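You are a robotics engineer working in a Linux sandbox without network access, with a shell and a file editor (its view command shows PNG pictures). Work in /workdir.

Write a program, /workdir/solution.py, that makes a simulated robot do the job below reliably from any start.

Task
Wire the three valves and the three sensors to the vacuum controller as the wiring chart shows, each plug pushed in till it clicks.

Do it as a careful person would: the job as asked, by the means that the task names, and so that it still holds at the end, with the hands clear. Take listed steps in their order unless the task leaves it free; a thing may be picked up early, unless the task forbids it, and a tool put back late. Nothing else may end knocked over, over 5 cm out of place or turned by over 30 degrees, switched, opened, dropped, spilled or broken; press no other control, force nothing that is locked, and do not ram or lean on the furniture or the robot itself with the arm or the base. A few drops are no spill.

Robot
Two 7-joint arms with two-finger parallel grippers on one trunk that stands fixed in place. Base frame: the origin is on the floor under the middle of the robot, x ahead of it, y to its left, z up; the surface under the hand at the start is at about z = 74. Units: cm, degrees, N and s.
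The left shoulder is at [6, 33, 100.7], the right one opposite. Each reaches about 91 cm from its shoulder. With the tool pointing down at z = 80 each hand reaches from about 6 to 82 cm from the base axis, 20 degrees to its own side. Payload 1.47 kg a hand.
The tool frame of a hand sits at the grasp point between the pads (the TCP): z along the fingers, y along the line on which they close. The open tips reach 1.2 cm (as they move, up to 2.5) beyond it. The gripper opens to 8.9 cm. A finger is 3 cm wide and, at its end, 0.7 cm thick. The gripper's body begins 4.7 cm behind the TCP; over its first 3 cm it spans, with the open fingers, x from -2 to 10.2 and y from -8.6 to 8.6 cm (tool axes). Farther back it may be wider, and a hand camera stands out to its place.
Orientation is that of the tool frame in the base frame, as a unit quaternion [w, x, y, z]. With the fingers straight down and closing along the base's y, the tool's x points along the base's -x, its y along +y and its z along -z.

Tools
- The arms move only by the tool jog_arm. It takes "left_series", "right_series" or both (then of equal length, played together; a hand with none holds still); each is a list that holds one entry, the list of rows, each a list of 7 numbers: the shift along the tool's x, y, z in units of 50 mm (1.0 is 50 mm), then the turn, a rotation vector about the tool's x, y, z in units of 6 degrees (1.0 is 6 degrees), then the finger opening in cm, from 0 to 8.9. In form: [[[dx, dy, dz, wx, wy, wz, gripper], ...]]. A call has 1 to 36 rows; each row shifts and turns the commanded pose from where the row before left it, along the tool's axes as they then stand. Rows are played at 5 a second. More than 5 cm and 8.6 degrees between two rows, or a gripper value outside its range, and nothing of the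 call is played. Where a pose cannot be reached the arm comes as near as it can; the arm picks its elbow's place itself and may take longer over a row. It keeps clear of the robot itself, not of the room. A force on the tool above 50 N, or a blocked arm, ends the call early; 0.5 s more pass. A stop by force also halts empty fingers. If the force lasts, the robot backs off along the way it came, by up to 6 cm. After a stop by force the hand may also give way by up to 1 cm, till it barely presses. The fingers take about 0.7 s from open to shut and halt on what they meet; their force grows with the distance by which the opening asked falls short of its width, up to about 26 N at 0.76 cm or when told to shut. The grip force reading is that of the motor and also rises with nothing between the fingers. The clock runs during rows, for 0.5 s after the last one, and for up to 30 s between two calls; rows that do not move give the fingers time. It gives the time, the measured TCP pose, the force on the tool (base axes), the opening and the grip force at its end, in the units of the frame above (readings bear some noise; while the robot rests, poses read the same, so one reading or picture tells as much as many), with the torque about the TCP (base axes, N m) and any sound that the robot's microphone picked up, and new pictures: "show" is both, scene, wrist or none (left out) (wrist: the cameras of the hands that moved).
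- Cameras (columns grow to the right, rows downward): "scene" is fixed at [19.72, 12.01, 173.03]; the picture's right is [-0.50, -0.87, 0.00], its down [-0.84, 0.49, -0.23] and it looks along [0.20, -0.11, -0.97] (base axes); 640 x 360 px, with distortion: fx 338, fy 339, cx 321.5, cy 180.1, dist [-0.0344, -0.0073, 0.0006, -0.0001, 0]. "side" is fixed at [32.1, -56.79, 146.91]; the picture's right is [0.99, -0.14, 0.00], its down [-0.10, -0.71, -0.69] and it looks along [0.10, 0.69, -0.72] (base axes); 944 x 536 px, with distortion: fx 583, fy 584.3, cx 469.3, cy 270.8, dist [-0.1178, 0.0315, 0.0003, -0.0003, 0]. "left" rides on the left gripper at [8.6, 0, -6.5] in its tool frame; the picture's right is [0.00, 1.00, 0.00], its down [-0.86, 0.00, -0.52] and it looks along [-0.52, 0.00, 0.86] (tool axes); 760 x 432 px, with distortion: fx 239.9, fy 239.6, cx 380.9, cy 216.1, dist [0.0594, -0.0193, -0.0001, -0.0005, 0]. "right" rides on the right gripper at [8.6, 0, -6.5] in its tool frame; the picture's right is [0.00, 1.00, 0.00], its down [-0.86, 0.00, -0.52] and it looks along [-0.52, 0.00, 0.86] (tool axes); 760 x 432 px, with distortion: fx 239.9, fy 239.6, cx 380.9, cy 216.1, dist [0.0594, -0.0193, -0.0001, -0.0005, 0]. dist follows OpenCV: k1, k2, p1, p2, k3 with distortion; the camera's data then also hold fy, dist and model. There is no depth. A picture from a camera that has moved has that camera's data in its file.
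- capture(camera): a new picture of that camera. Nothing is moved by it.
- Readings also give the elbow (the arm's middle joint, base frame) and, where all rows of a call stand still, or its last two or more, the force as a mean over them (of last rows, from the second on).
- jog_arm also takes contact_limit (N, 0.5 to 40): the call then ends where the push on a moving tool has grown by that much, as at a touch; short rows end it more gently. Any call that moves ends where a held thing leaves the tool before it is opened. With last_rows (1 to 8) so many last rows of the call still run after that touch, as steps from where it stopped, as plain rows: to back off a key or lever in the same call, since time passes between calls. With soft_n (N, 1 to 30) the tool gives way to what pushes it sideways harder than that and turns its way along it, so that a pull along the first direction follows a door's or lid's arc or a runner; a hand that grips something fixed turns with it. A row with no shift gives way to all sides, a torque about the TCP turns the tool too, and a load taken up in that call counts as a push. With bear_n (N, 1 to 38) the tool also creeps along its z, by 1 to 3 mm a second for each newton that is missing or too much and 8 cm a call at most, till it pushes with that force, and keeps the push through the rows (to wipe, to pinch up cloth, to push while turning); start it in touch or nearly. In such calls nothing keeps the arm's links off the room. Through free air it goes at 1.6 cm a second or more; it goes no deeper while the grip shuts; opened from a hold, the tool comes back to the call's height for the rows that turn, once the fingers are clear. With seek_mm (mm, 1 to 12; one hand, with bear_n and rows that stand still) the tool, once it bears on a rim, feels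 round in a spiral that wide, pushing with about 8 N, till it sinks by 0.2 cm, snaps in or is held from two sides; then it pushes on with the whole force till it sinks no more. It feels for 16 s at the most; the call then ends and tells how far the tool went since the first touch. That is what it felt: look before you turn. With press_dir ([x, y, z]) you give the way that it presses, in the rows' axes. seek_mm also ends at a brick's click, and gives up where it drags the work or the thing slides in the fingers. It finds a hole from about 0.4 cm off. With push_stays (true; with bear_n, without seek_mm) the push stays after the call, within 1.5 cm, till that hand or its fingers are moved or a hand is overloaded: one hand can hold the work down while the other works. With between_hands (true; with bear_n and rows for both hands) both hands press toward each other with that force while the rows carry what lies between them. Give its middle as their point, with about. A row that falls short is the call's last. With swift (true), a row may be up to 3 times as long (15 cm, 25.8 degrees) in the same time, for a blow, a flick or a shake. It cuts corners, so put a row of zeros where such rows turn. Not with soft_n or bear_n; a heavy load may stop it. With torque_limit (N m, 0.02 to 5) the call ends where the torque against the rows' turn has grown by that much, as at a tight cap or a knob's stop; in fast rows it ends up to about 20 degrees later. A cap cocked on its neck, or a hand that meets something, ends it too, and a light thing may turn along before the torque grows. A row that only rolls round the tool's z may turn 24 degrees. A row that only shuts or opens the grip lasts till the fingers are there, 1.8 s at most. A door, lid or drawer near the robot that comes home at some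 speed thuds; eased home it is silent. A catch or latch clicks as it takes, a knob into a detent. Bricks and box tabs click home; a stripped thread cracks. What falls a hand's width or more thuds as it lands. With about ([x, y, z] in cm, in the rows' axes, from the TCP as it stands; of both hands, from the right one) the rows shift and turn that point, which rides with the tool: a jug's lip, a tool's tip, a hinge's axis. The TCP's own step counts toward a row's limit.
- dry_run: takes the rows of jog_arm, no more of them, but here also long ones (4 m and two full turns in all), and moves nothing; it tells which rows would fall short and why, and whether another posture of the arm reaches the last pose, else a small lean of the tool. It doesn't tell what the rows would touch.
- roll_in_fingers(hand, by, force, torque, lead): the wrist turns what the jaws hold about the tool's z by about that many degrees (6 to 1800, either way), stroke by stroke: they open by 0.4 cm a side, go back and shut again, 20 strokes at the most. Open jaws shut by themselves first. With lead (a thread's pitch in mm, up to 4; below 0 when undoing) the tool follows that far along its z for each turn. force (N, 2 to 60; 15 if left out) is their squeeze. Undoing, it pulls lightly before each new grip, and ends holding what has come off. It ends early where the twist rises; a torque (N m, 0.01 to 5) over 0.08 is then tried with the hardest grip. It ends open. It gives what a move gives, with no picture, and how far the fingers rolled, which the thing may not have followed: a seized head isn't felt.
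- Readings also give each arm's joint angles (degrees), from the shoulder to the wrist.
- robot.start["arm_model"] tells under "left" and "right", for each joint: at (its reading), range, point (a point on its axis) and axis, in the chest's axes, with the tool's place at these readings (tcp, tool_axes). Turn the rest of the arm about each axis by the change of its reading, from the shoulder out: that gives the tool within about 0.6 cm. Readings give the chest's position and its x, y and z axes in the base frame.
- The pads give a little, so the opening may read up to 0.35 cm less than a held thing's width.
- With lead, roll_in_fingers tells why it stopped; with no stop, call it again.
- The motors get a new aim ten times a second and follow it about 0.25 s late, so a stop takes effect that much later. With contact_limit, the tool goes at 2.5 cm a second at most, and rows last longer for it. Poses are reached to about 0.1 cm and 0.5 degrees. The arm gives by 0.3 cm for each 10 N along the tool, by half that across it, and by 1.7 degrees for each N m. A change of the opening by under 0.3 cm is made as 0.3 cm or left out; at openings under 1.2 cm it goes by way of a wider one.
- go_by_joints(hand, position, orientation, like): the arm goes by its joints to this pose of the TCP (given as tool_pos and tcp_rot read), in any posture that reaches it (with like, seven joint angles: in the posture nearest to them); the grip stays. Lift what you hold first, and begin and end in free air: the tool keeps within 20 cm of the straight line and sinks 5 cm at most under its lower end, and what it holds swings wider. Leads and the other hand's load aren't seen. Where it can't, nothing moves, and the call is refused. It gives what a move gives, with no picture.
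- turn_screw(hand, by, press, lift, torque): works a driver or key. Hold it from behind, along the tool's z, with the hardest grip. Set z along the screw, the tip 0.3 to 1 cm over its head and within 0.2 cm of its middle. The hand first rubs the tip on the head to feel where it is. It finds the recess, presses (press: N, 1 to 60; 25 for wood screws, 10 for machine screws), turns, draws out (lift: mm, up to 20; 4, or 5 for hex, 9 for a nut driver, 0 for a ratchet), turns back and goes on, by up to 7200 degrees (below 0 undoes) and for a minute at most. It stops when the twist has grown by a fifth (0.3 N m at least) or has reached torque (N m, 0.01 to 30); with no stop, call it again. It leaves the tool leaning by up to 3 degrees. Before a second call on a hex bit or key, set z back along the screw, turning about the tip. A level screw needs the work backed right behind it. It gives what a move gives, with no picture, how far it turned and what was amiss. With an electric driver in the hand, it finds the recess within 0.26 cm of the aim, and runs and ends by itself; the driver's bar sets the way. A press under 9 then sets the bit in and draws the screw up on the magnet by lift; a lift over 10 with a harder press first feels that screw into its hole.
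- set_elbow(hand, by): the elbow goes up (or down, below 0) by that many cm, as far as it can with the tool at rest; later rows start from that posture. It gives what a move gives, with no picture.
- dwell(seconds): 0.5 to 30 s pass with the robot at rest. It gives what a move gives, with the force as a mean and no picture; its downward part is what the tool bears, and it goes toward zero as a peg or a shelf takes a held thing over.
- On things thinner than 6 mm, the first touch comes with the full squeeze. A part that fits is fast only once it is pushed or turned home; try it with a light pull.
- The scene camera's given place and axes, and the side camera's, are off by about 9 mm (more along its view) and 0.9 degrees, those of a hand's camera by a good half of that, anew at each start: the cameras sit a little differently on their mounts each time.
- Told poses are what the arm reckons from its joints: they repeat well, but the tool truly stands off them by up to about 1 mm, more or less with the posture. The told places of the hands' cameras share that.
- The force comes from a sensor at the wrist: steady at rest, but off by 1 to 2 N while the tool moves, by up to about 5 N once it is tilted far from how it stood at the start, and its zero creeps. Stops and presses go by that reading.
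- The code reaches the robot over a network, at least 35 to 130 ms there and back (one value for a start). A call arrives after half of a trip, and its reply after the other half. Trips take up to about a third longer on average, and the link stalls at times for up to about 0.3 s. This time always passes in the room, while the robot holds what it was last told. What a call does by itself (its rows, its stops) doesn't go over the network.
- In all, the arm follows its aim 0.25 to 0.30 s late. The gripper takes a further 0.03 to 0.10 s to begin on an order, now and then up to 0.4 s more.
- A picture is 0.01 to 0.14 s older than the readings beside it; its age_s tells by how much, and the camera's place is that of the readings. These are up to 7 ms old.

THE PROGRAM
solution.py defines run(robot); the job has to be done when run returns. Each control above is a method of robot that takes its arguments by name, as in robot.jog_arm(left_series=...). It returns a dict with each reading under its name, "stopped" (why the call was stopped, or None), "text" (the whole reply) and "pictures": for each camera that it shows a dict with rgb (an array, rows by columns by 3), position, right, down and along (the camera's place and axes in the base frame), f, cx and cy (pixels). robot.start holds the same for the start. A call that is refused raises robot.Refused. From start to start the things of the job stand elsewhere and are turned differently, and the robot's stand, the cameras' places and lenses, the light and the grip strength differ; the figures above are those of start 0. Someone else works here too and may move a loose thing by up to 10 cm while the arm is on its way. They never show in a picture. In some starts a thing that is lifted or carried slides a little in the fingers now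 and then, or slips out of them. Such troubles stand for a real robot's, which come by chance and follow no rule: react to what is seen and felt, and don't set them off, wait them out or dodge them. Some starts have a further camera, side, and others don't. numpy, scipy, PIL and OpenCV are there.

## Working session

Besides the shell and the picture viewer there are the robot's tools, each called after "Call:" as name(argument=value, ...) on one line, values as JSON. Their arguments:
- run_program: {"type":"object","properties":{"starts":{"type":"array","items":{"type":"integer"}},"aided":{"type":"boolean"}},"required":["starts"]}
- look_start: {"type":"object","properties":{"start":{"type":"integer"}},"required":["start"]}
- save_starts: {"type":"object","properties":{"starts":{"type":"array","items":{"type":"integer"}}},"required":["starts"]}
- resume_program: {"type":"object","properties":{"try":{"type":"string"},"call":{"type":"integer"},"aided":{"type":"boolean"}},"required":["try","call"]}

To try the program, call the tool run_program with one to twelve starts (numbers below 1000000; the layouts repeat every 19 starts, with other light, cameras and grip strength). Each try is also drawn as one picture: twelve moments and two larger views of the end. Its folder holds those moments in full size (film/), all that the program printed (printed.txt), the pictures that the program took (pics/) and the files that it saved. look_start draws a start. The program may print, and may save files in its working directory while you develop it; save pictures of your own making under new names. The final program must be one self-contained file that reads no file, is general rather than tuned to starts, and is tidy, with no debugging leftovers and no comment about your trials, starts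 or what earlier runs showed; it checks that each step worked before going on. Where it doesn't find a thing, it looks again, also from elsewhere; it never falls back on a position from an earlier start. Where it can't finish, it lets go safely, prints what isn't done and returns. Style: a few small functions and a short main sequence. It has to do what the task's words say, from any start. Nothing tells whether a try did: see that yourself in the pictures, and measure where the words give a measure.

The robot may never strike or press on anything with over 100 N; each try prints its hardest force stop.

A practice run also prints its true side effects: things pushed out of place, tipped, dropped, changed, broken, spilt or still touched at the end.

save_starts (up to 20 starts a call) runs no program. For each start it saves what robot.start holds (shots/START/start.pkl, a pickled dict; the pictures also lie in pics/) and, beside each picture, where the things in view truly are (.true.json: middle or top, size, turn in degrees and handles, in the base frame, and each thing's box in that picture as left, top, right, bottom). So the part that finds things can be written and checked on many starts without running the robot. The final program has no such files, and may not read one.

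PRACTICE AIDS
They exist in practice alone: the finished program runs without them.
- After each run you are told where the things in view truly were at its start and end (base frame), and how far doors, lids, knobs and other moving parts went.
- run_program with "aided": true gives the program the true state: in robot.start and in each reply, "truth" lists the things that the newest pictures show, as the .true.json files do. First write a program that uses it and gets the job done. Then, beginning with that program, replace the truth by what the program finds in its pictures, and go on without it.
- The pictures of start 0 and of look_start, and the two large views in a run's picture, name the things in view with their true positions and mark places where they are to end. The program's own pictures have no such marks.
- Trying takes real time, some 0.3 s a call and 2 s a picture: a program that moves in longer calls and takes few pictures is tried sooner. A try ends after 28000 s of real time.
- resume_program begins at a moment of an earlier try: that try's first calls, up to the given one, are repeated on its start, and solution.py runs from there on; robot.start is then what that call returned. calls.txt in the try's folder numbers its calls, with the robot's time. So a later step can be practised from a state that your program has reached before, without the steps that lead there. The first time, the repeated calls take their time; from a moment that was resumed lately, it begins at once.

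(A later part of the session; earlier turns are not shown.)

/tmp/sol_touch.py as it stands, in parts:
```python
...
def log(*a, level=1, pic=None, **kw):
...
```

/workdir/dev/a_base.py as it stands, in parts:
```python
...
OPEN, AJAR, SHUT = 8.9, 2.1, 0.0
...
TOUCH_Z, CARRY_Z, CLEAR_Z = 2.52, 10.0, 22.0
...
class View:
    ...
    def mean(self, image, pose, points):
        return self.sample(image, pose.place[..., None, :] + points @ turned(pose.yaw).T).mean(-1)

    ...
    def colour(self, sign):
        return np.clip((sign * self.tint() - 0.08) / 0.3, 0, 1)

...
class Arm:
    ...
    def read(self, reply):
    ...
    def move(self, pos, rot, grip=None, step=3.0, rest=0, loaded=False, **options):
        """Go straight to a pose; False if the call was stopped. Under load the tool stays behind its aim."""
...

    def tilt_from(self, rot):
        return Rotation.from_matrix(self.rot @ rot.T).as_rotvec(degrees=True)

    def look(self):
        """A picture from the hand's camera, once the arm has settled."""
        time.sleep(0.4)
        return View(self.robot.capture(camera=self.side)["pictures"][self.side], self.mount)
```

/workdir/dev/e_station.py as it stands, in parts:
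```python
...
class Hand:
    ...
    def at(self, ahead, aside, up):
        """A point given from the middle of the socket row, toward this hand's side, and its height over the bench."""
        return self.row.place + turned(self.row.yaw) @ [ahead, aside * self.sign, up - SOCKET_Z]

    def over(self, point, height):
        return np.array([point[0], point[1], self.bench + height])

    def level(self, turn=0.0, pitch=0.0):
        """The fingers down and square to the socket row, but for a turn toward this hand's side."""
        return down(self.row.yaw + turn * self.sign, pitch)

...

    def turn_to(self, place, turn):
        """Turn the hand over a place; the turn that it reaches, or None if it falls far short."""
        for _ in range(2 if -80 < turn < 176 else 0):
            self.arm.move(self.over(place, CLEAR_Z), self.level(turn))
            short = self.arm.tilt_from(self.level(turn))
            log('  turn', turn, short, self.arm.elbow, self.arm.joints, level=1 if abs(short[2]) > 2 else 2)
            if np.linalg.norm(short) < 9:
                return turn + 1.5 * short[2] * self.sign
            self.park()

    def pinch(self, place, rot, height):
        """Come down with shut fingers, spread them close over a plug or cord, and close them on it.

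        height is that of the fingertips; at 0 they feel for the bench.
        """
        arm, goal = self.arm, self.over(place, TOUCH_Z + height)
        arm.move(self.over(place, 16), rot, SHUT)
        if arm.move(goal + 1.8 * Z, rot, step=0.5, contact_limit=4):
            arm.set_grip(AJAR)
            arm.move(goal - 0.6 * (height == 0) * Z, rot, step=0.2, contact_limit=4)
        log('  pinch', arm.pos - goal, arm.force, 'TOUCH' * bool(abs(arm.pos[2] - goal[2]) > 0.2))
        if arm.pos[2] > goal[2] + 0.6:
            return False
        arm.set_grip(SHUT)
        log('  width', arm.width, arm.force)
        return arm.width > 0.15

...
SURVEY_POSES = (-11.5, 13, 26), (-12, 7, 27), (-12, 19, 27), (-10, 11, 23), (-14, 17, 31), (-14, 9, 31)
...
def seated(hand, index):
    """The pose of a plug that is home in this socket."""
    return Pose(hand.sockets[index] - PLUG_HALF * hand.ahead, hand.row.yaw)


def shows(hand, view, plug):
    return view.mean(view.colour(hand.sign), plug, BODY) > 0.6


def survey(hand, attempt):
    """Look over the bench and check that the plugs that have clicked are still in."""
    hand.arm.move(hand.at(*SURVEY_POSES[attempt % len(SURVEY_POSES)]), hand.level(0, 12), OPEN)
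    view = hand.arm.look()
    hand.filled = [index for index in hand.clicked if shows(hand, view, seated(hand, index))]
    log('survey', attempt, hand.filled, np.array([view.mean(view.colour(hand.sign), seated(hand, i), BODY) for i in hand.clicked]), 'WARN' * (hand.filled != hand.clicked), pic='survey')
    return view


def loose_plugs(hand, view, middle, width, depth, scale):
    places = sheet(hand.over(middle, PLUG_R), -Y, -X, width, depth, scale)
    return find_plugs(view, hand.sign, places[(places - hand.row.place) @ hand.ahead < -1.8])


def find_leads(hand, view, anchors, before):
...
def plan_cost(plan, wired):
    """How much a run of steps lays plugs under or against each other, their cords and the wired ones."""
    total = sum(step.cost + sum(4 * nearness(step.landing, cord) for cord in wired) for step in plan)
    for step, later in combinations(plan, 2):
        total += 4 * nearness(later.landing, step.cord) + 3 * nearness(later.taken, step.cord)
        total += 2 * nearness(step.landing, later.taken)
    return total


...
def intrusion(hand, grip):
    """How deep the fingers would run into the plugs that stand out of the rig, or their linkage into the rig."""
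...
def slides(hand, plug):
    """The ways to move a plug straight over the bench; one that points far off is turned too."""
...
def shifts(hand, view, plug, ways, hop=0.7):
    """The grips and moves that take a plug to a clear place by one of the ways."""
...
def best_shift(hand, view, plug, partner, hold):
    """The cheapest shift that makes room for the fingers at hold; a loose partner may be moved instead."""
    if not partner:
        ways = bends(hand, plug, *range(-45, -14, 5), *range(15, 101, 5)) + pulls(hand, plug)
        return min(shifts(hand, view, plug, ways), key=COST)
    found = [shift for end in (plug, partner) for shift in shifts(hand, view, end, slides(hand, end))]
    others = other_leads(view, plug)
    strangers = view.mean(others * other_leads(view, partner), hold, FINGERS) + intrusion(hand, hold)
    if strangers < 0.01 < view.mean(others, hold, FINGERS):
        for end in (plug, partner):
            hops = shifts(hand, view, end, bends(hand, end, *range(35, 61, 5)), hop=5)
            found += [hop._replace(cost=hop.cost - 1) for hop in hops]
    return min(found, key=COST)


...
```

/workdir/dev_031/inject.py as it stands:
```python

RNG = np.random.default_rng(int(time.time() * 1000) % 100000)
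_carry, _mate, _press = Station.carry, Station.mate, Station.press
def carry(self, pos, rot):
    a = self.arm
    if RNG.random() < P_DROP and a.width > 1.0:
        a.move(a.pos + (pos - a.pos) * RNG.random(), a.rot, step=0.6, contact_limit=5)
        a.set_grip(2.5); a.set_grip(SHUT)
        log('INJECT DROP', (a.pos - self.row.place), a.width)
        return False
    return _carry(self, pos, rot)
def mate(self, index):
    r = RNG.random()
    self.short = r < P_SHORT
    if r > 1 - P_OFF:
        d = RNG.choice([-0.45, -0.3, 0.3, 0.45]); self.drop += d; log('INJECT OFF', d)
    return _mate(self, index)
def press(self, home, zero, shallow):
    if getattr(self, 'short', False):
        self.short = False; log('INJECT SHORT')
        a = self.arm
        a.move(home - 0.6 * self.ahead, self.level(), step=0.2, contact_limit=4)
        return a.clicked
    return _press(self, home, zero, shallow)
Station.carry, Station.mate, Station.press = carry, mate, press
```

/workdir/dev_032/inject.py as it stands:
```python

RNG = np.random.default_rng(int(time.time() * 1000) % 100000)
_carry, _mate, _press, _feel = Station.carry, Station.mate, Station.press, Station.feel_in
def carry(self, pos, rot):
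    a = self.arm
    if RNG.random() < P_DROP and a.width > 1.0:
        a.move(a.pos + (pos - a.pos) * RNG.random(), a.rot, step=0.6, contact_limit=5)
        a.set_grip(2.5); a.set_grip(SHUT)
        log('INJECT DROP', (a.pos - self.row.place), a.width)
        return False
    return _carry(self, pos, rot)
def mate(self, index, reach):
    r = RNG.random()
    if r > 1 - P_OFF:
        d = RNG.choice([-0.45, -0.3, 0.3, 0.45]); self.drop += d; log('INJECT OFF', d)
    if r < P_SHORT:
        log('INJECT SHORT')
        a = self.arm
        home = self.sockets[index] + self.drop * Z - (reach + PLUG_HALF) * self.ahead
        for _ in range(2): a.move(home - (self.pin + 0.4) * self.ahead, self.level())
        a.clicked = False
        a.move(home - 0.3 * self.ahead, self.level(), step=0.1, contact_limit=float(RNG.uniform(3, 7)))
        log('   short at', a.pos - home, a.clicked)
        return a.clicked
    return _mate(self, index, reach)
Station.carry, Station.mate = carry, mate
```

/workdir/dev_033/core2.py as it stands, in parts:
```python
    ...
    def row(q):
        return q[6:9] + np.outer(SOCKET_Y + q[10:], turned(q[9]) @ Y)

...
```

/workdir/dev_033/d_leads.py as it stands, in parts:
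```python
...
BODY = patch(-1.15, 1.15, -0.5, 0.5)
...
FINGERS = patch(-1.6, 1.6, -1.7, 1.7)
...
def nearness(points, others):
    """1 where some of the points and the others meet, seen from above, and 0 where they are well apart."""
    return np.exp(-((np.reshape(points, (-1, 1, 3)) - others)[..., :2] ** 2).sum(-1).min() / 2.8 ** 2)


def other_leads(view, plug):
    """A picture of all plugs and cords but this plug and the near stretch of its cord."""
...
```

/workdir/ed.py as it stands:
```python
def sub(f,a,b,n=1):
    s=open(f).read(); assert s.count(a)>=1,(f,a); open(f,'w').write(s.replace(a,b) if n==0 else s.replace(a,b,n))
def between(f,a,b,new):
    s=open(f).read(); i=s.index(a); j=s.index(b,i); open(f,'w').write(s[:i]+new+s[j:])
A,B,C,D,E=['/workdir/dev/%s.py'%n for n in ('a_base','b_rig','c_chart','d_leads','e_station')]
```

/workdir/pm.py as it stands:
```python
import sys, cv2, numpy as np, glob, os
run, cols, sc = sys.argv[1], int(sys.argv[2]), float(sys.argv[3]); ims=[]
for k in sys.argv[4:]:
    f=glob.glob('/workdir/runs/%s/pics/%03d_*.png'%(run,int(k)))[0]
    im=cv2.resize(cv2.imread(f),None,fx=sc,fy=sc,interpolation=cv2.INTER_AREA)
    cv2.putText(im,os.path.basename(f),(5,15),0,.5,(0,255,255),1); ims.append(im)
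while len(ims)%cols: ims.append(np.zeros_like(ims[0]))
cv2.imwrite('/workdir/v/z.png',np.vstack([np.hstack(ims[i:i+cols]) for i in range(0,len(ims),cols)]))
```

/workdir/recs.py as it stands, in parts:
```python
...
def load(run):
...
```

View /workdir/v/z.png

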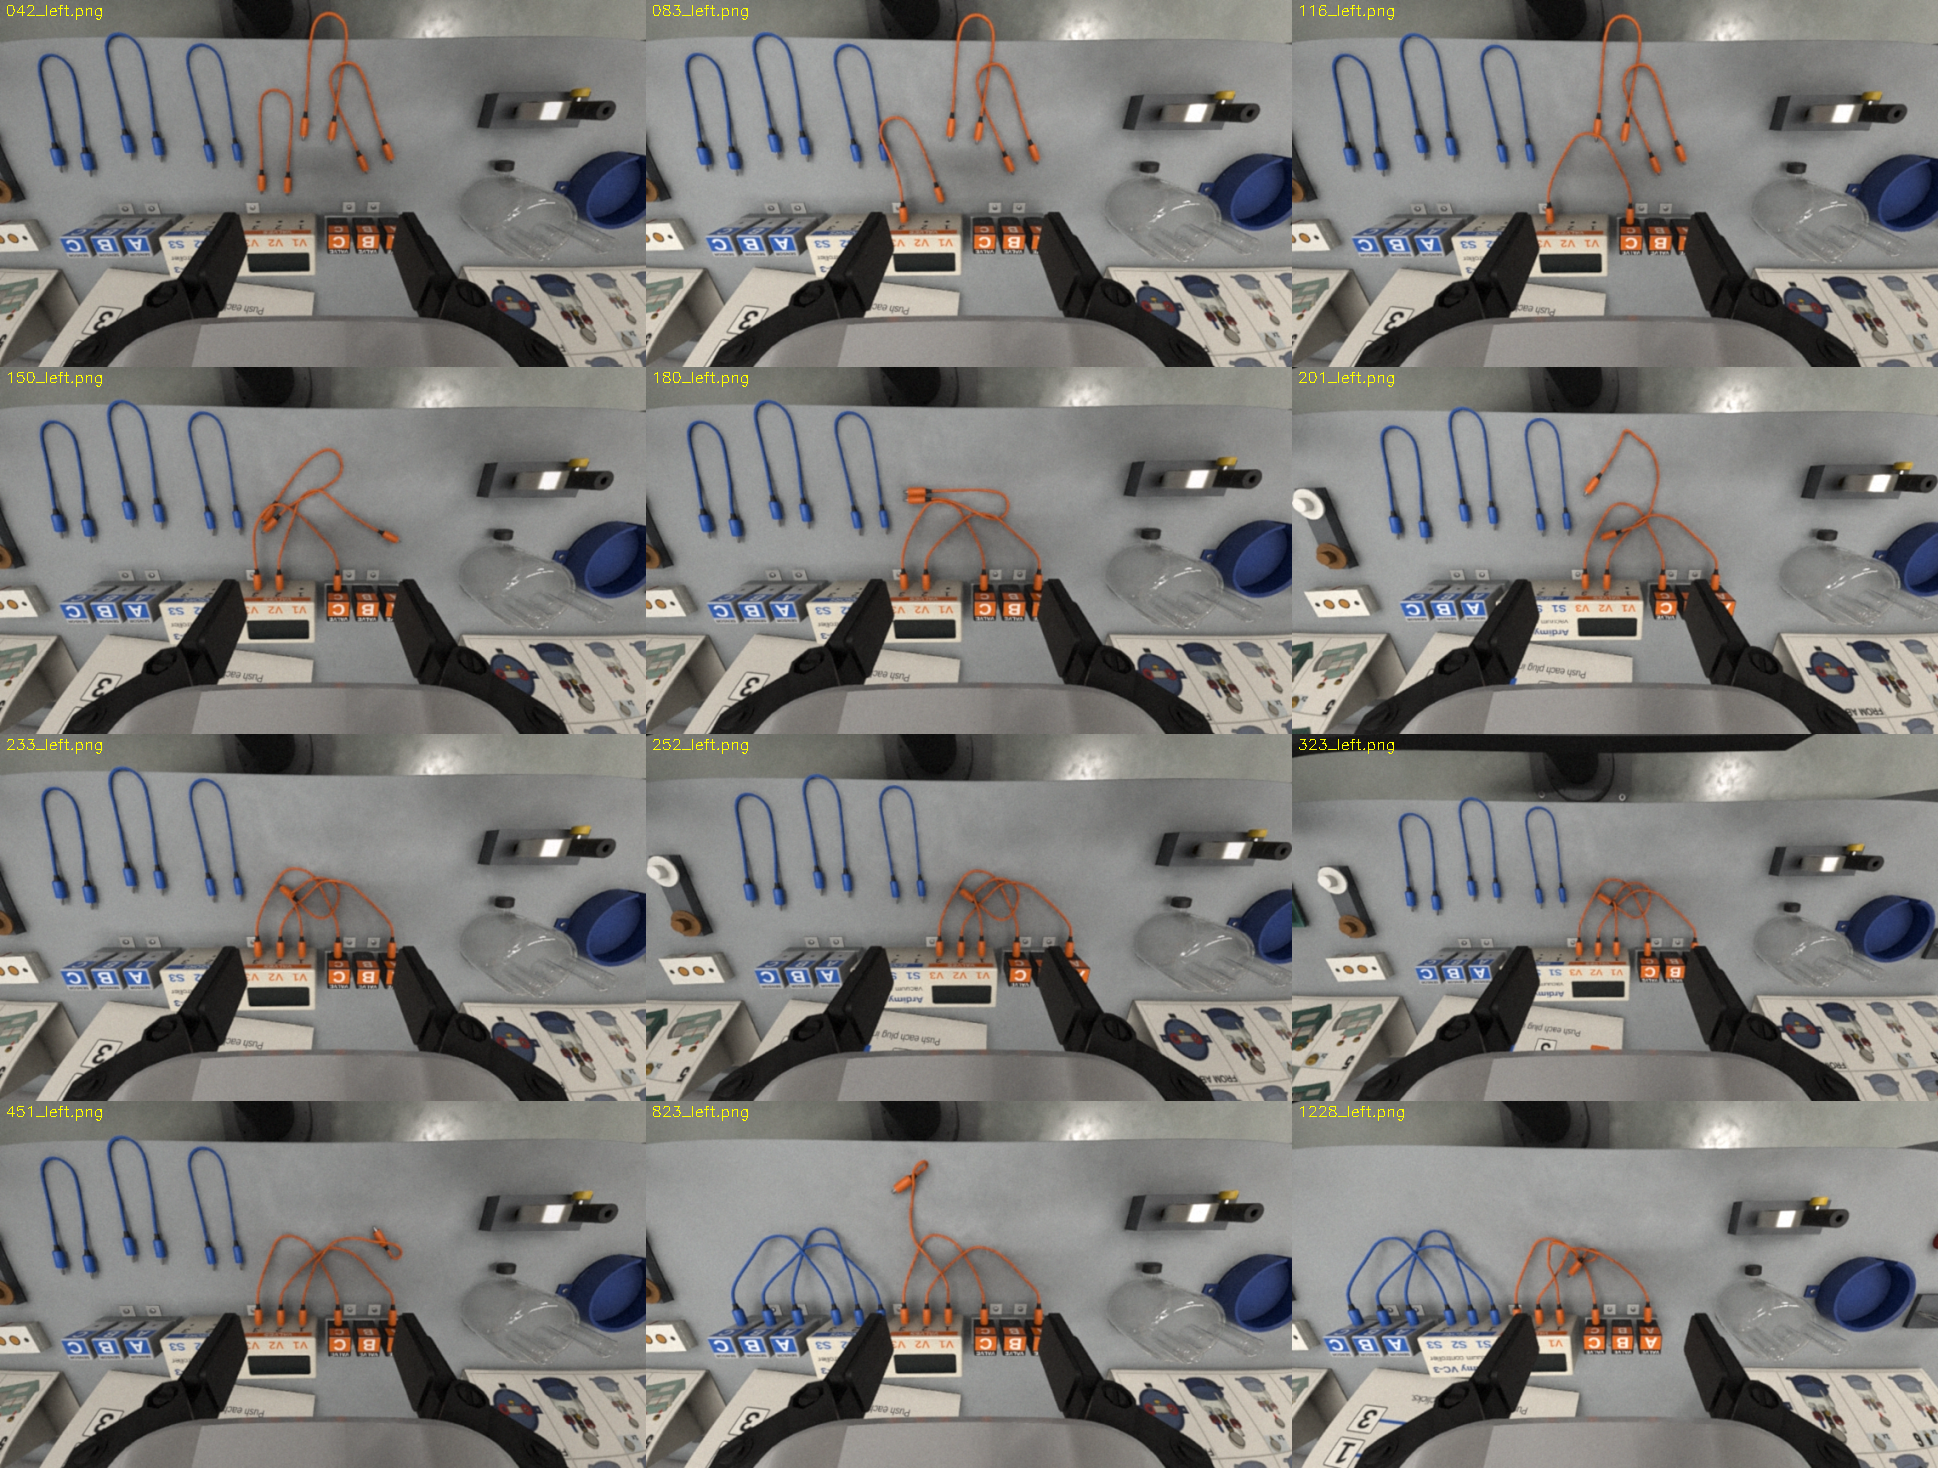

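```bash
cd /workdir; python3 pm.py 036_start94 3 0.85 825 841 843 854 871 875 881 883 899 1094 1165 1196; grep -n -v -E 'jog_arm$|capture$|go_by_joints$' runs/036_start94/calls.txt | head; ls runs/036_start94/film
```

```text
00_0s.png
01_61s.png
02_114s.png
03_237s.png
04_379s.png
05_587s.png
06_804s.png
07_999s.png
08_1237s.png
09_1694s.png
10_2088s.png
11_2483s.png
```

View /workdir/v/z.png

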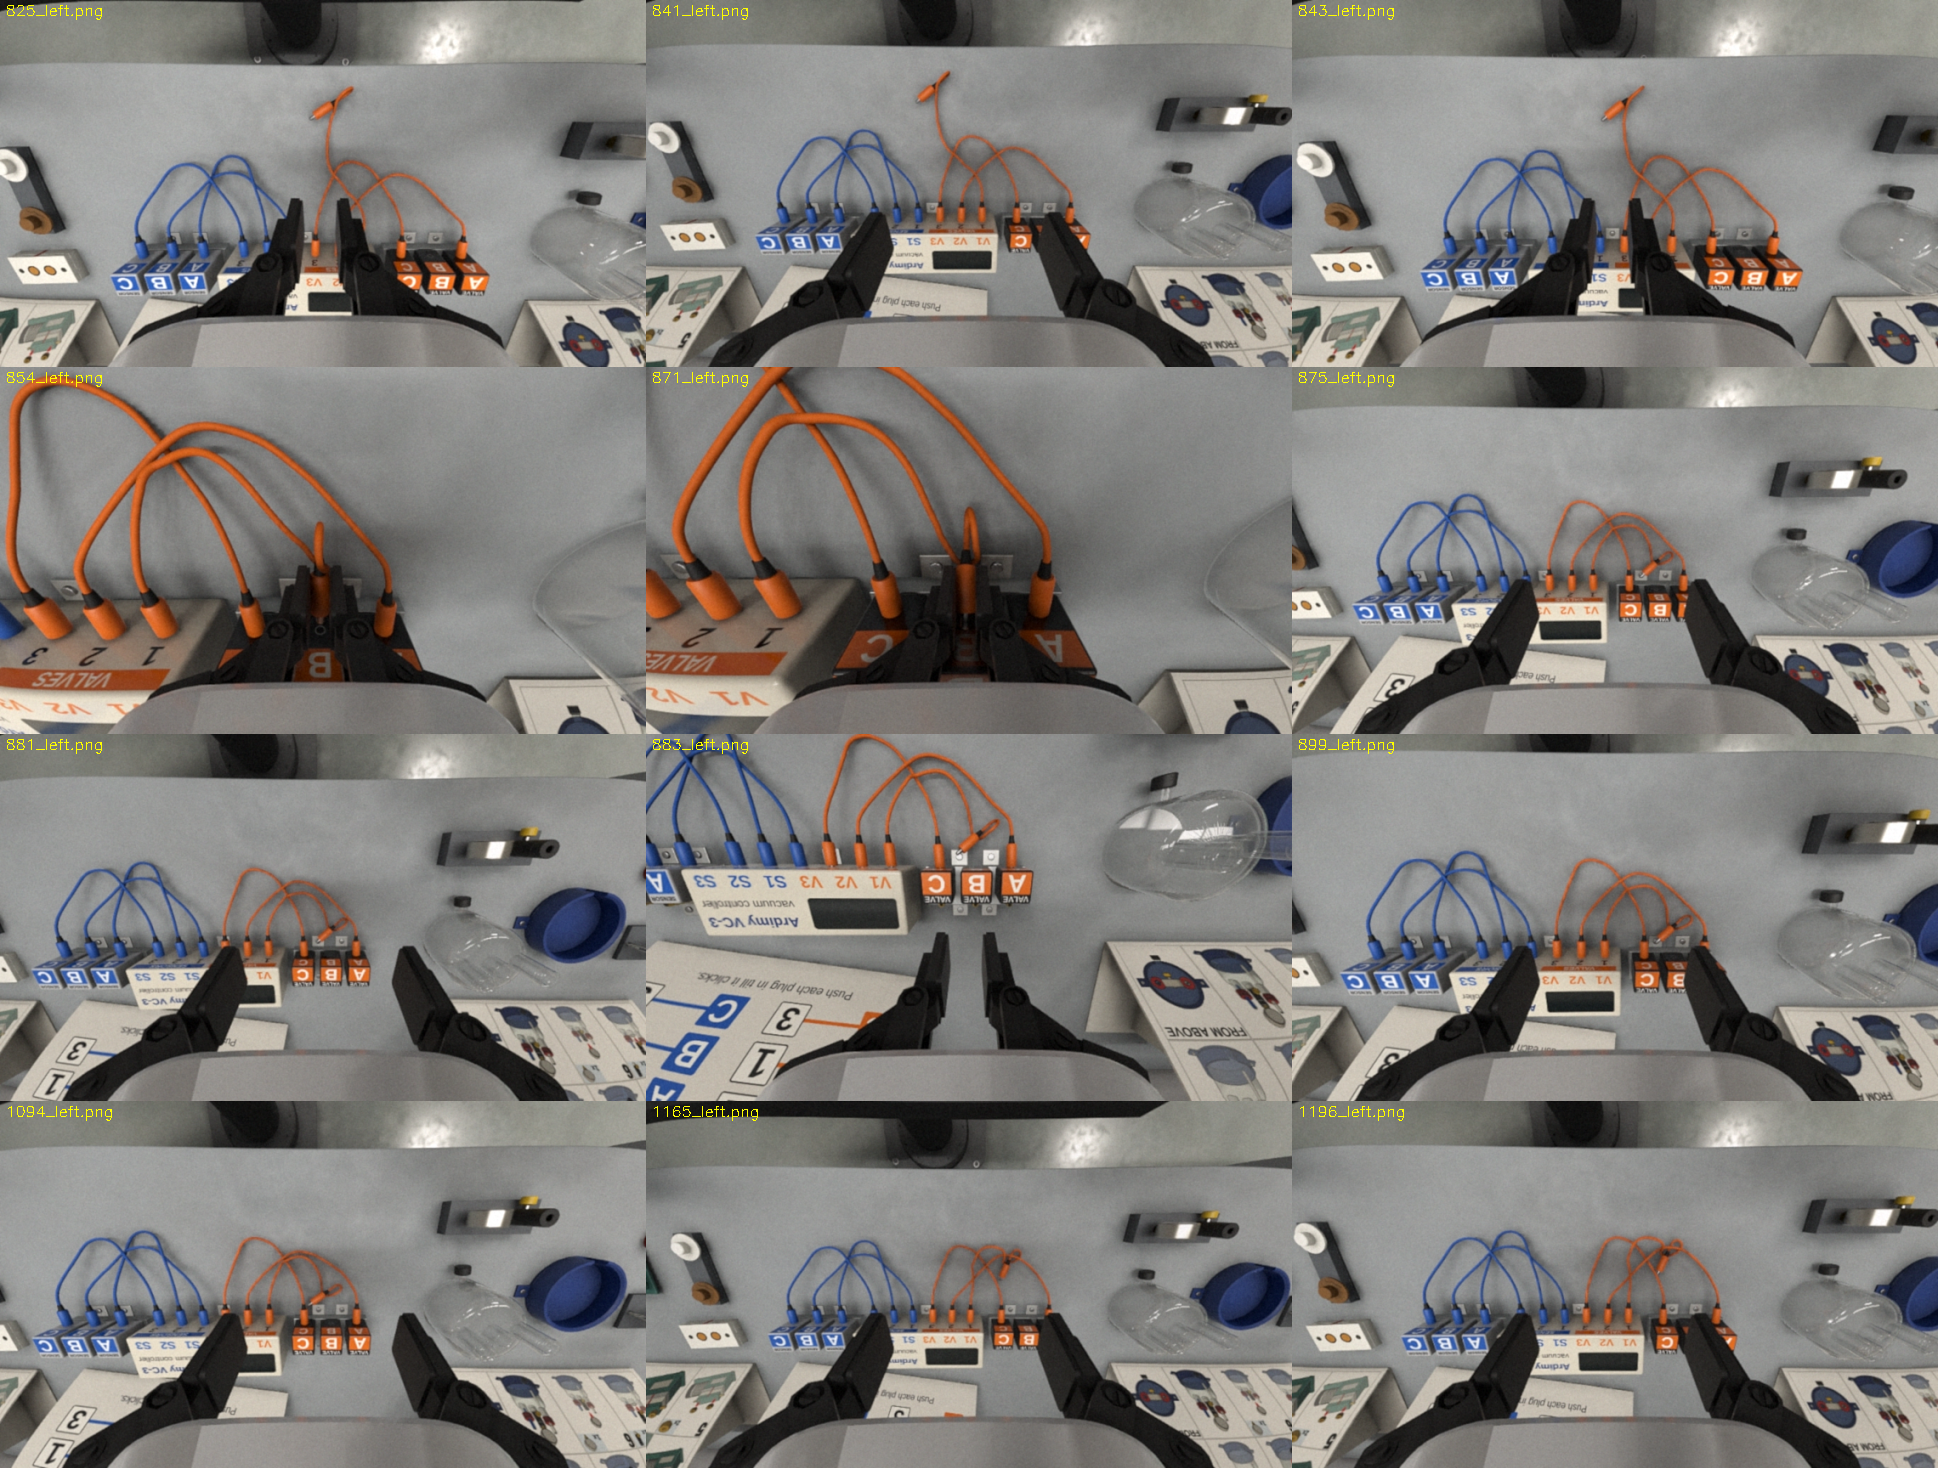

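```bash
cd /workdir; cat tb.sh; cat t_plan.py; cat dev/inject.py; grep -E 'cal |PLAN' runs/035_start75/log.txt | cut -c1-200; for d in runs/0[23]*_start{18,37,56}; do [ -f $d/log.txt ] && echo $d && grep -E 'PLAN|SHIFT' $d/log.txt | head -8 | cut -c1-170; done
```

```text
# tb.sh side sign "clicked list" [extra python]
cd /workdir; sh build.sh
cat >> solution.py <<E

def run(robot):
    log_start(robot)
    s = Station(robot, "$1", $2)
    s.clicked = $3
    $4
    s.park()
    s.work()
E
sed -i 's/seen)) >= 14/seen)) >= 7/' solution.py
import pickle,numpy as np,time,sys,glob
from recs import load
np.set_printoptions(precision=1, suppress=True, linewidth=250)
out=[]
def log(*a,**k): out.append(a)
exec(''.join(open('/workdir/dev/%s.py'%i).read() for i in ('a_base','b_rig','c_chart','d_leads','e_station')))
exec(open('dev/dbg.py').read().split('def log(')[0].split('DBG =')[1].split('\n',1)[1])
def station(run,sign):
    L=[l for l in open('runs/%s/log.txt'%run) if ' cal ' in l][0 if sign>0 else 1]
    q=np.array([float(x) for x in L.split('[')[1].split(']')[0].split()])
    s=Station.__new__(Station); s.sign=sign; s.row=Pose(q[6:9],q[9]); s.bench=q[8]-SOCKET_Z; s.ahead=heading(q[9]); s.sockets=q[6:9]+np.outer(SOCKET_Y,turned(q[9])@Y)
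    s.tried=[]; s.links=[(0,4),(1,3),(2,5)] if sign>0 else [(7,9),(6,10),(8,11)]; s.filled=[]
    return s
if __name__=='__main__':
  for d in sorted(glob.glob('runs/013_*')):
    run=d[5:]; R=load(run)
    for sign,k in zip((1,-1),[i for i,r in enumerate(R) if 'chart' in r['name']]):
        r=R[k+1]; s=station(run,sign); view=View(r['pic'],r['mount']); out.clear(); t=time.time()
        L=s.leads(view,[],[]); s.choose(view,L)
        print(run[4:],[[curl(p) for p in l] for l in L] if any(curl(a)==curl(b) for a,b in L) else '',_fmt([o for o in out if o[0]=='PLAN'][0][1:]).replace('.',''),round(time.time()-t,1))

RNG = np.random.default_rng(int(time.time() * 1000) % 100000)
_carry, _mate = Hand.carry, mate
def carry(self, pos, rot):
    a = self.arm
    if RNG.random() < P_DROP and a.width > 1.0:
        a.move(a.pos + (pos - a.pos) * RNG.random(), a.rot, step=0.6, contact_limit=5)
        a.set_grip(2.5); a.set_grip(SHUT)
        log('INJECT DROP', (a.pos - self.row.place), a.width)
        return False
    return _carry(self, pos, rot)
def mate(self, index, reach):
    r = RNG.random()
    if r > 1 - P_OFF:
        d = RNG.choice([-0.45, -0.3, 0.3, 0.45]); self.drop += d; log('INJECT OFF', d)
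    if r < P_SHORT:
        log('INJECT SHORT')
        a = self.arm
        home = self.sockets[index] + self.drop * Z - (reach + PLUG_HALF) * self.ahead
        for _ in range(2): a.move(home - (self.pin + 0.4) * self.ahead, self.level())
        a.clicked = False
        a.move(home - 0.3 * self.ahead, self.level(), step=0.1, contact_limit=float(RNG.uniform(3, 9)))
        log('   short at', a.pos - home, a.clicked)
        return a.clicked
    return _mate(self, index, reach)
Hand.carry = carry
   25 cal [ 0.17 -0.01 -0.21 -0.74 -0.39  0.11 53.33  6.04 77.6   0.18] (12 7 6 6 8) 0.21 0.12
   33 PLAN ((5 70 [-6.  2.] 10) (4 0 [-10.  20.] 22) (3 70 [-16.  10.] 18))
   90 PLAN ((4 0 [-10.  20.] 22) (3 70 [-16.  10.] 18))
  146 PLAN ((1 0 [-15.   5.] 5))
  164 PLAN ((3 70 [-17.   5.] 18))
  420 cal [-0.15 -0.4  -0.33  0.45  0.16  0.08 53.11  6.02 77.55  0.15] (6 4 5 4 5) 0.20 0.15
  428 PLAN ((7 0 [-13. -14.] -18) (6 70 [-12.  -1.] -10) (8 0 [-10. -26.] -26))
  491 PLAN ((6 70 [-12.  -1.] -10) (8 0 [-10. -26.] -26))
  555 PLAN ((8 0 [-10. -26.] -26))
runs/021_start18
   23 PLAN ((5 70 [-7.  2.] 10) (4 0 [-10.  20.] 22) (3 70 [-15.  15.] 18)) 7.43
   78 PLAN ((4 0 [-10.  20.] 22) (3 70 [-15.  15.] 18)) 4.76
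  129 PLAN ((3 70 [-15.   5.] 18)) 14.68
  131   SHIFT grip [-8.08  0.12 -0.35] move [-10.    -7.34] spin 70 lift 0.60 cost 0.37
  144 PLAN ((3 70 [-19.   4.] 18)) 5.94
  174   SHIFT grip [-5.73 -2.5  -0.35] move [-2.39 -5.61] spin 85 lift 0.60 cost 1.97
  191   SHIFT grip [-7.42 -4.24 -0.35] move [-4.06 -2.49] spin 78 lift 0.60 cost 2.64
  206   SHIFT grip [-6.29 -2.82 -0.35] move [-1.02 -1.57] spin 56 lift 0.60 cost 1.58
runs/024_start18
   20 PLAN ((1 0 [-14.   5.] 5)) 14.90
   22   SHIFT grip [-6.44  0.59 -0.35] move [-13.77  -5.02] spin 80 lift 0.60 cost 2.50
   35 PLAN ((1 0 [-16.   5.] 6)) 13.20
   37   SHIFT grip [-10.73   4.69  -0.35] move [-18.32   0.29] spin 80 lift 0.60 cost 2.05
   50 PLAN ((1 0 [-15.   4.] 5)) 14.36
   52   SHIFT grip [-3.94  0.05 -0.35] move [-9.95  8.65] spin 80 lift 0.60 cost 1.52
   65 PLAN ((3 70 [-17.   5.] 18)) 14.05
   67   SHIFT grip [-12.86   2.62  -0.35] move [0.88 0.45] spin 49 lift 5 cost 5.01
runs/025_start37
   23 PLAN ((5 70 [-6.  2.] 10) (4 0 [-10.  20.] 22) (3 70 [-15.  15.] 18)) 7.52
   76 PLAN ((4 0 [-10.  20.] 22) (3 70 [-15.  15.] 18)) 4.84
  128 PLAN ((1 0 [-15.   4.] 5)) 14.69
  130   SHIFT grip [-8.45 -1.62 -0.35] move [-10.67  -8.34] spin 80 lift 0.60 cost 0.37
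  143 PLAN ((3 70 [-16.   4.] 18)) 7.34
  170   SHIFT grip [ 0.4 -0.   0. ] move [-2.35 -1.35] spin 80 lift 0.60 cost 0.40
  185   SHIFT grip [-1.6 -0.   0. ] move [-6.06  0.38] spin 80 lift 0.60 cost 0.61
  200   SHIFT grip [-1.2 -0.   0. ] move [0.2  7.64] spin 80 lift 0.60 cost 1.08
```

```bash
cd /workdir; python3 recs.py 035_start75 2 3 crop=280,0,560,260 008 009 011 012 2>&1 | tail -1; python3 - <<'EOF'
import cv2
print(cv2.imread('/workdir/v/z.png').shape)
EOF
```

```text
(1560, 1680, 3)
```

View /workdir/v/z.png

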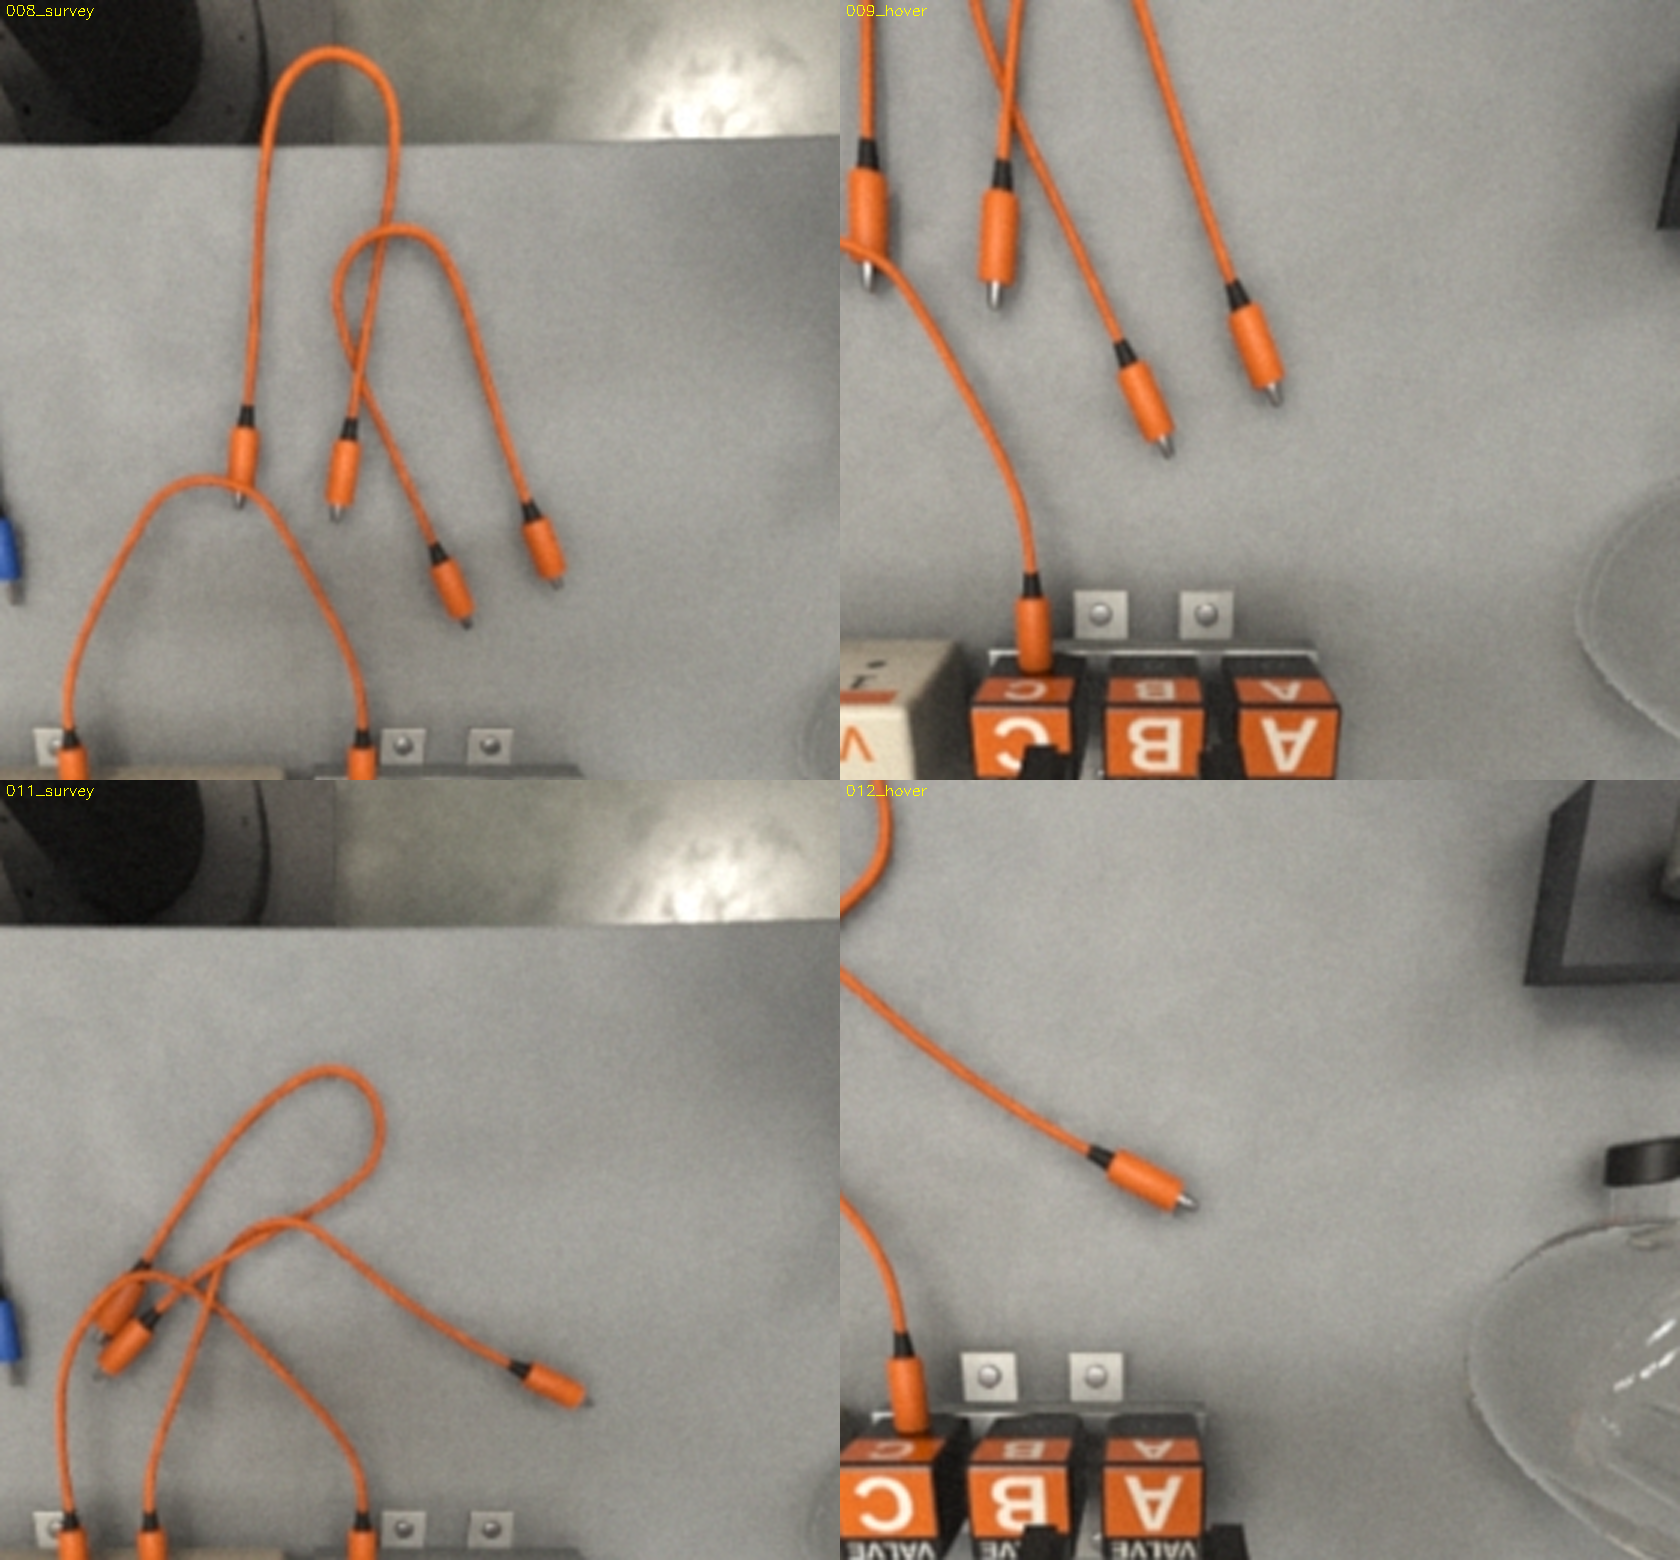

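```bash
cd /workdir; cp -r dev dev_036; cat > /tmp/e.py <<'EOF'
from ed import *
sub(A, '''    def tilt_from(self, rot):''', '''    def can_advance(self, by):
        """Whether the tool can go this far along its fingers."""
        rows = [[0.0, 0.0, by / 5, 0.0, 0.0, 0.0, self.grip]]
        return "every row is in reach" in self.robot.dry_run(**{self.side + "_series": [rows]})["text"]

    def tilt_from(self, rot):''')
between(E, '    def turn_to(', '    def pinch(', '''    def turn_to(self, place, turn):
        """Turn the hand over a place; the turn, eased a little if need be, with which it can come down, or None."""
        for eased in turn + np.sign(50 - turn) * np.array([0, 6, 12]) if -80 < turn < 176 else ():
            self.arm.move(self.over(place, CLEAR_Z), self.level(eased))
            short = np.linalg.norm(self.arm.tilt_from(self.level(eased)))
            log('  turn', turn, eased, short, self.arm.elbow, self.arm.joints, 'EASED' * bool(eased != turn), level=1 if eased != turn else 2)
            if short < 2 and self.arm.can_advance(CLEAR_Z - TOUCH_Z + 1):
                return eased

''')
between(E, 'def survey(', 'def loose_plugs(', '''def survey(hand, attempt):
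    """Look over the bench and check that the plugs that have clicked are still in, from elsewhere if one is hidden."""
    hand.filled = []
    for k in range(attempt, attempt + 3):
        hand.arm.move(hand.at(*SURVEY_POSES[k % len(SURVEY_POSES)]), hand.level(0, 12), OPEN)
        view = hand.arm.look()
        hand.filled = [index for index in hand.clicked if index in hand.filled or shows(hand, view, seated(hand, index))]
        log('survey', k, hand.filled, np.array([view.mean(view.colour(hand.sign), seated(hand, i), BODY) for i in hand.clicked]), 'WARN' * (hand.filled != hand.clicked), pic='survey')
        if hand.filled == hand.clicked:
            break
    return view


''')
sub(E, '''    total = sum(step.cost + sum(4 * nearness(step.landing, cord) for cord in wired) for step in plan)
''', '''    total = sum(step.cost for step in plan)
    for step, cord in product(plan, wired):
        total += 4 * nearness(step.landing, cord) + 10 * (step.swing != 0) * nearness(step.partner.place, cord)
''')
between(E, '    found = [shift for end in (plug, partner)', '        for end in (plug, partner):\n            hops', '''    others = other_leads(view, plug)
    crowding, strangers = (view.mean(image, hold, FINGERS) for image in (others, others * other_leads(view, partner)))
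    aside = 1.5 * (crowding - strangers < 0.01)
    found = shifts(hand, view, plug, slides(hand, plug))
    found += [shift._replace(cost=shift.cost + aside) for shift in shifts(hand, view, partner, slides(hand, partner))]
    if strangers + intrusion(hand, hold) < 0.01 < crowding:
''')
EOF
PYTHONPATH=. python3 /tmp/e.py
cat > t_plan2.py <<'EOF'
"""replays recorded surveys: which first step does this version choose (dev dir given)"""
import pickle,numpy as np,time,sys,glob,re
from recs import load
from multiprocessing import Pool
np.set_printoptions(precision=1, suppress=True, linewidth=250)
def module(d):
    g={'log':lambda *a,**k:None}
    exec(''.join(open('/workdir/%s/%s.py'%(d,i)).read() for i in ('a_base','b_rig','c_chart','d_leads','e_station')),g); return g
def hand_of(g,run,sign):
    L=[l for l in open('runs/%s/log.txt'%run) if ' cal ' in l][0 if sign>0 else 1]
    q=np.array([float(x) for x in L.split('[')[1].split(']')[0].split()])
    s=g['Hand'].__new__(g['Hand']); s.sign=sign; s.row=g['Pose'](q[6:9],q[9]); s.bench=q[8]-3.55; s.ahead=g['heading'](q[9]); s.sockets=q[6:9]+np.outer(g['SOCKET_Y'],g['turned'](q[9])@g['Y'])
    s.tried=[]; s.links=[(0,4),(1,3),(2,5)] if sign>0 else [(7,9),(6,10),(8,11)]; s.filled=[]; s.must_shift=False
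    return s
def one(run):
    G=[module(d) for d in sys.argv[1:3]]; R={r['name']:r for r in load(run)}; out=[]; sign=1; ncal=0; n=0
    for l in open('runs/%s/log.txt'%run):
        if ' cal ' in l: ncal+=1; sign=1 if ncal==1 else -1
        m=re.search(r'\[(\d+_survey)\] survey \d+ \(([\d ]*)\)',l)
        if m: name,filled=m.group(1),[int(x) for x in m.group(2).split()]
        if ' PLAN ' in l and filled:
            r=R[name]; res=[]; n+=1
            for g in G:
                h=hand_of(g,run,sign); h.filled=filled; view=g['View'](r['pic'],r['mount'])
                if not res: leads=g['find_leads'](h,view,[],[])
                st=g['next_step'](h,view,leads); res.append((st.socket,int(st.swing),(st.plug.place-h.row.place)[:2].round().tolist(),(st.partner.place-h.row.place)[:2].round().tolist()))
            if res[0]!=res[1]: out.append('%s %s %s %s -> %s'%(run,name,filled,res[0],res[1]))
    return n,out
if __name__=='__main__':
    runs=[d[5:] for p in sys.argv[3:] for d in sorted(glob.glob('runs/%s_*'%p))]
    tot=0
    for n,out in Pool(4).imap(one,runs):
        tot+=n
        for o in out: print(o)
    print(tot,'plans')
EOF
nproc; time python3 t_plan2.py dev_036 dev 033 035
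```

```text
2
033_start63 030_survey [7, 9] (6, 70, [-10.0, -1.0], [-12.0, -5.0]) -> (8, 0, [-5.0, -27.0], [-8.0, -31.0])
033_start65 028_survey [7, 9] (6, 70, [-11.0, -3.0], [-8.0, -8.0]) -> (8, 0, [-17.0, -22.0], [-16.0, -27.0])
033_start67 042_survey [7, 9] (6, 70, [-9.0, -2.0], [-8.0, -7.0]) -> (10, 0, [-8.0, -7.0], [-9.0, -2.0])
033_start68 028_survey [7, 9] (6, 70, [-9.0, -9.0], [-9.0, -6.0]) -> (10, 0, [-9.0, -6.0], [-9.0, -9.0])
033_start70 028_survey [7, 9] (6, 70, [-5.0, -3.0], [-7.0, -7.0]) -> (8, 0, [-10.0, -23.0], [-7.0, -27.0])
033_start71 028_survey [7, 9] (6, 70, [-8.0, -2.0], [-7.0, -6.0]) -> (8, 0, [-10.0, -22.0], [-12.0, -27.0])
033_start72 010_survey [1, 3] (4, 70, [-6.0, 4.0], [-6.0, 8.0]) -> (5, 0, [-17.0, 10.0], [-15.0, 14.0])
033_start72 034_survey [7, 9] (6, 70, [-8.0, -2.0], [-8.0, -6.0]) -> (10, 0, [-8.0, -6.0], [-8.0, -2.0])
035_start71 028_survey [7, 9] (6, 70, [-8.0, -2.0], [-7.0, -6.0]) -> (8, 0, [-10.0, -22.0], [-12.0, -27.0])
035_start74 010_survey [2, 5] (4, 0, [-10.0, 20.0], [-10.0, 24.0]) -> (3, 0, [-10.0, 20.0], [-10.0, 24.0])
035_start74 034_survey [7, 9] (6, 70, [-14.0, 1.0], [-13.0, -5.0]) -> (8, 0, [-14.0, -20.0], [-14.0, -24.0])
035_start75 016_survey [0, 2, 4, 5] (3, 70, [-17.0, 5.0], [-9.0, 7.0]) -> (1, 0, [-9.0, 7.0], [-17.0, 5.0])
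035_start75 050_survey [7, 9] (6, 70, [-12.0, -1.0], [-11.0, -6.0]) -> (8, 0, [-10.0, -26.0], [-11.0, -30.0])
035_start77 034_survey [7, 9] (6, 70, [-4.0, -3.0], [-5.0, -7.0]) -> (8, 0, [-19.0, -18.0], [-19.0, -23.0])
035_start77 036_survey [7, 9] (6, 70, [-8.0, -1.0], [-6.0, -7.0]) -> (8, 0, [-19.0, -18.0], [-19.0, -23.0])
035_start78 028_survey [7, 9] (6, 70, [-11.0, -2.0], [-12.0, -6.0]) -> (8, 0, [-12.0, -21.0], [-12.0, -25.0])
035_start79 044_survey [7, 9] (6, 70, [-9.0, -3.0], [-8.0, -8.0]) -> (8, 0, [-7.0, -26.0], [-6.0, -31.0])
035_start81 028_survey [7, 9] (6, 70, [-10.0, -2.0], [-9.0, -7.0]) -> (8, 0, [-11.0, -21.0], [-11.0, -26.0])
90 plans
real	0m52.131s
user	1m39.041s
sys	0m2.159s
```

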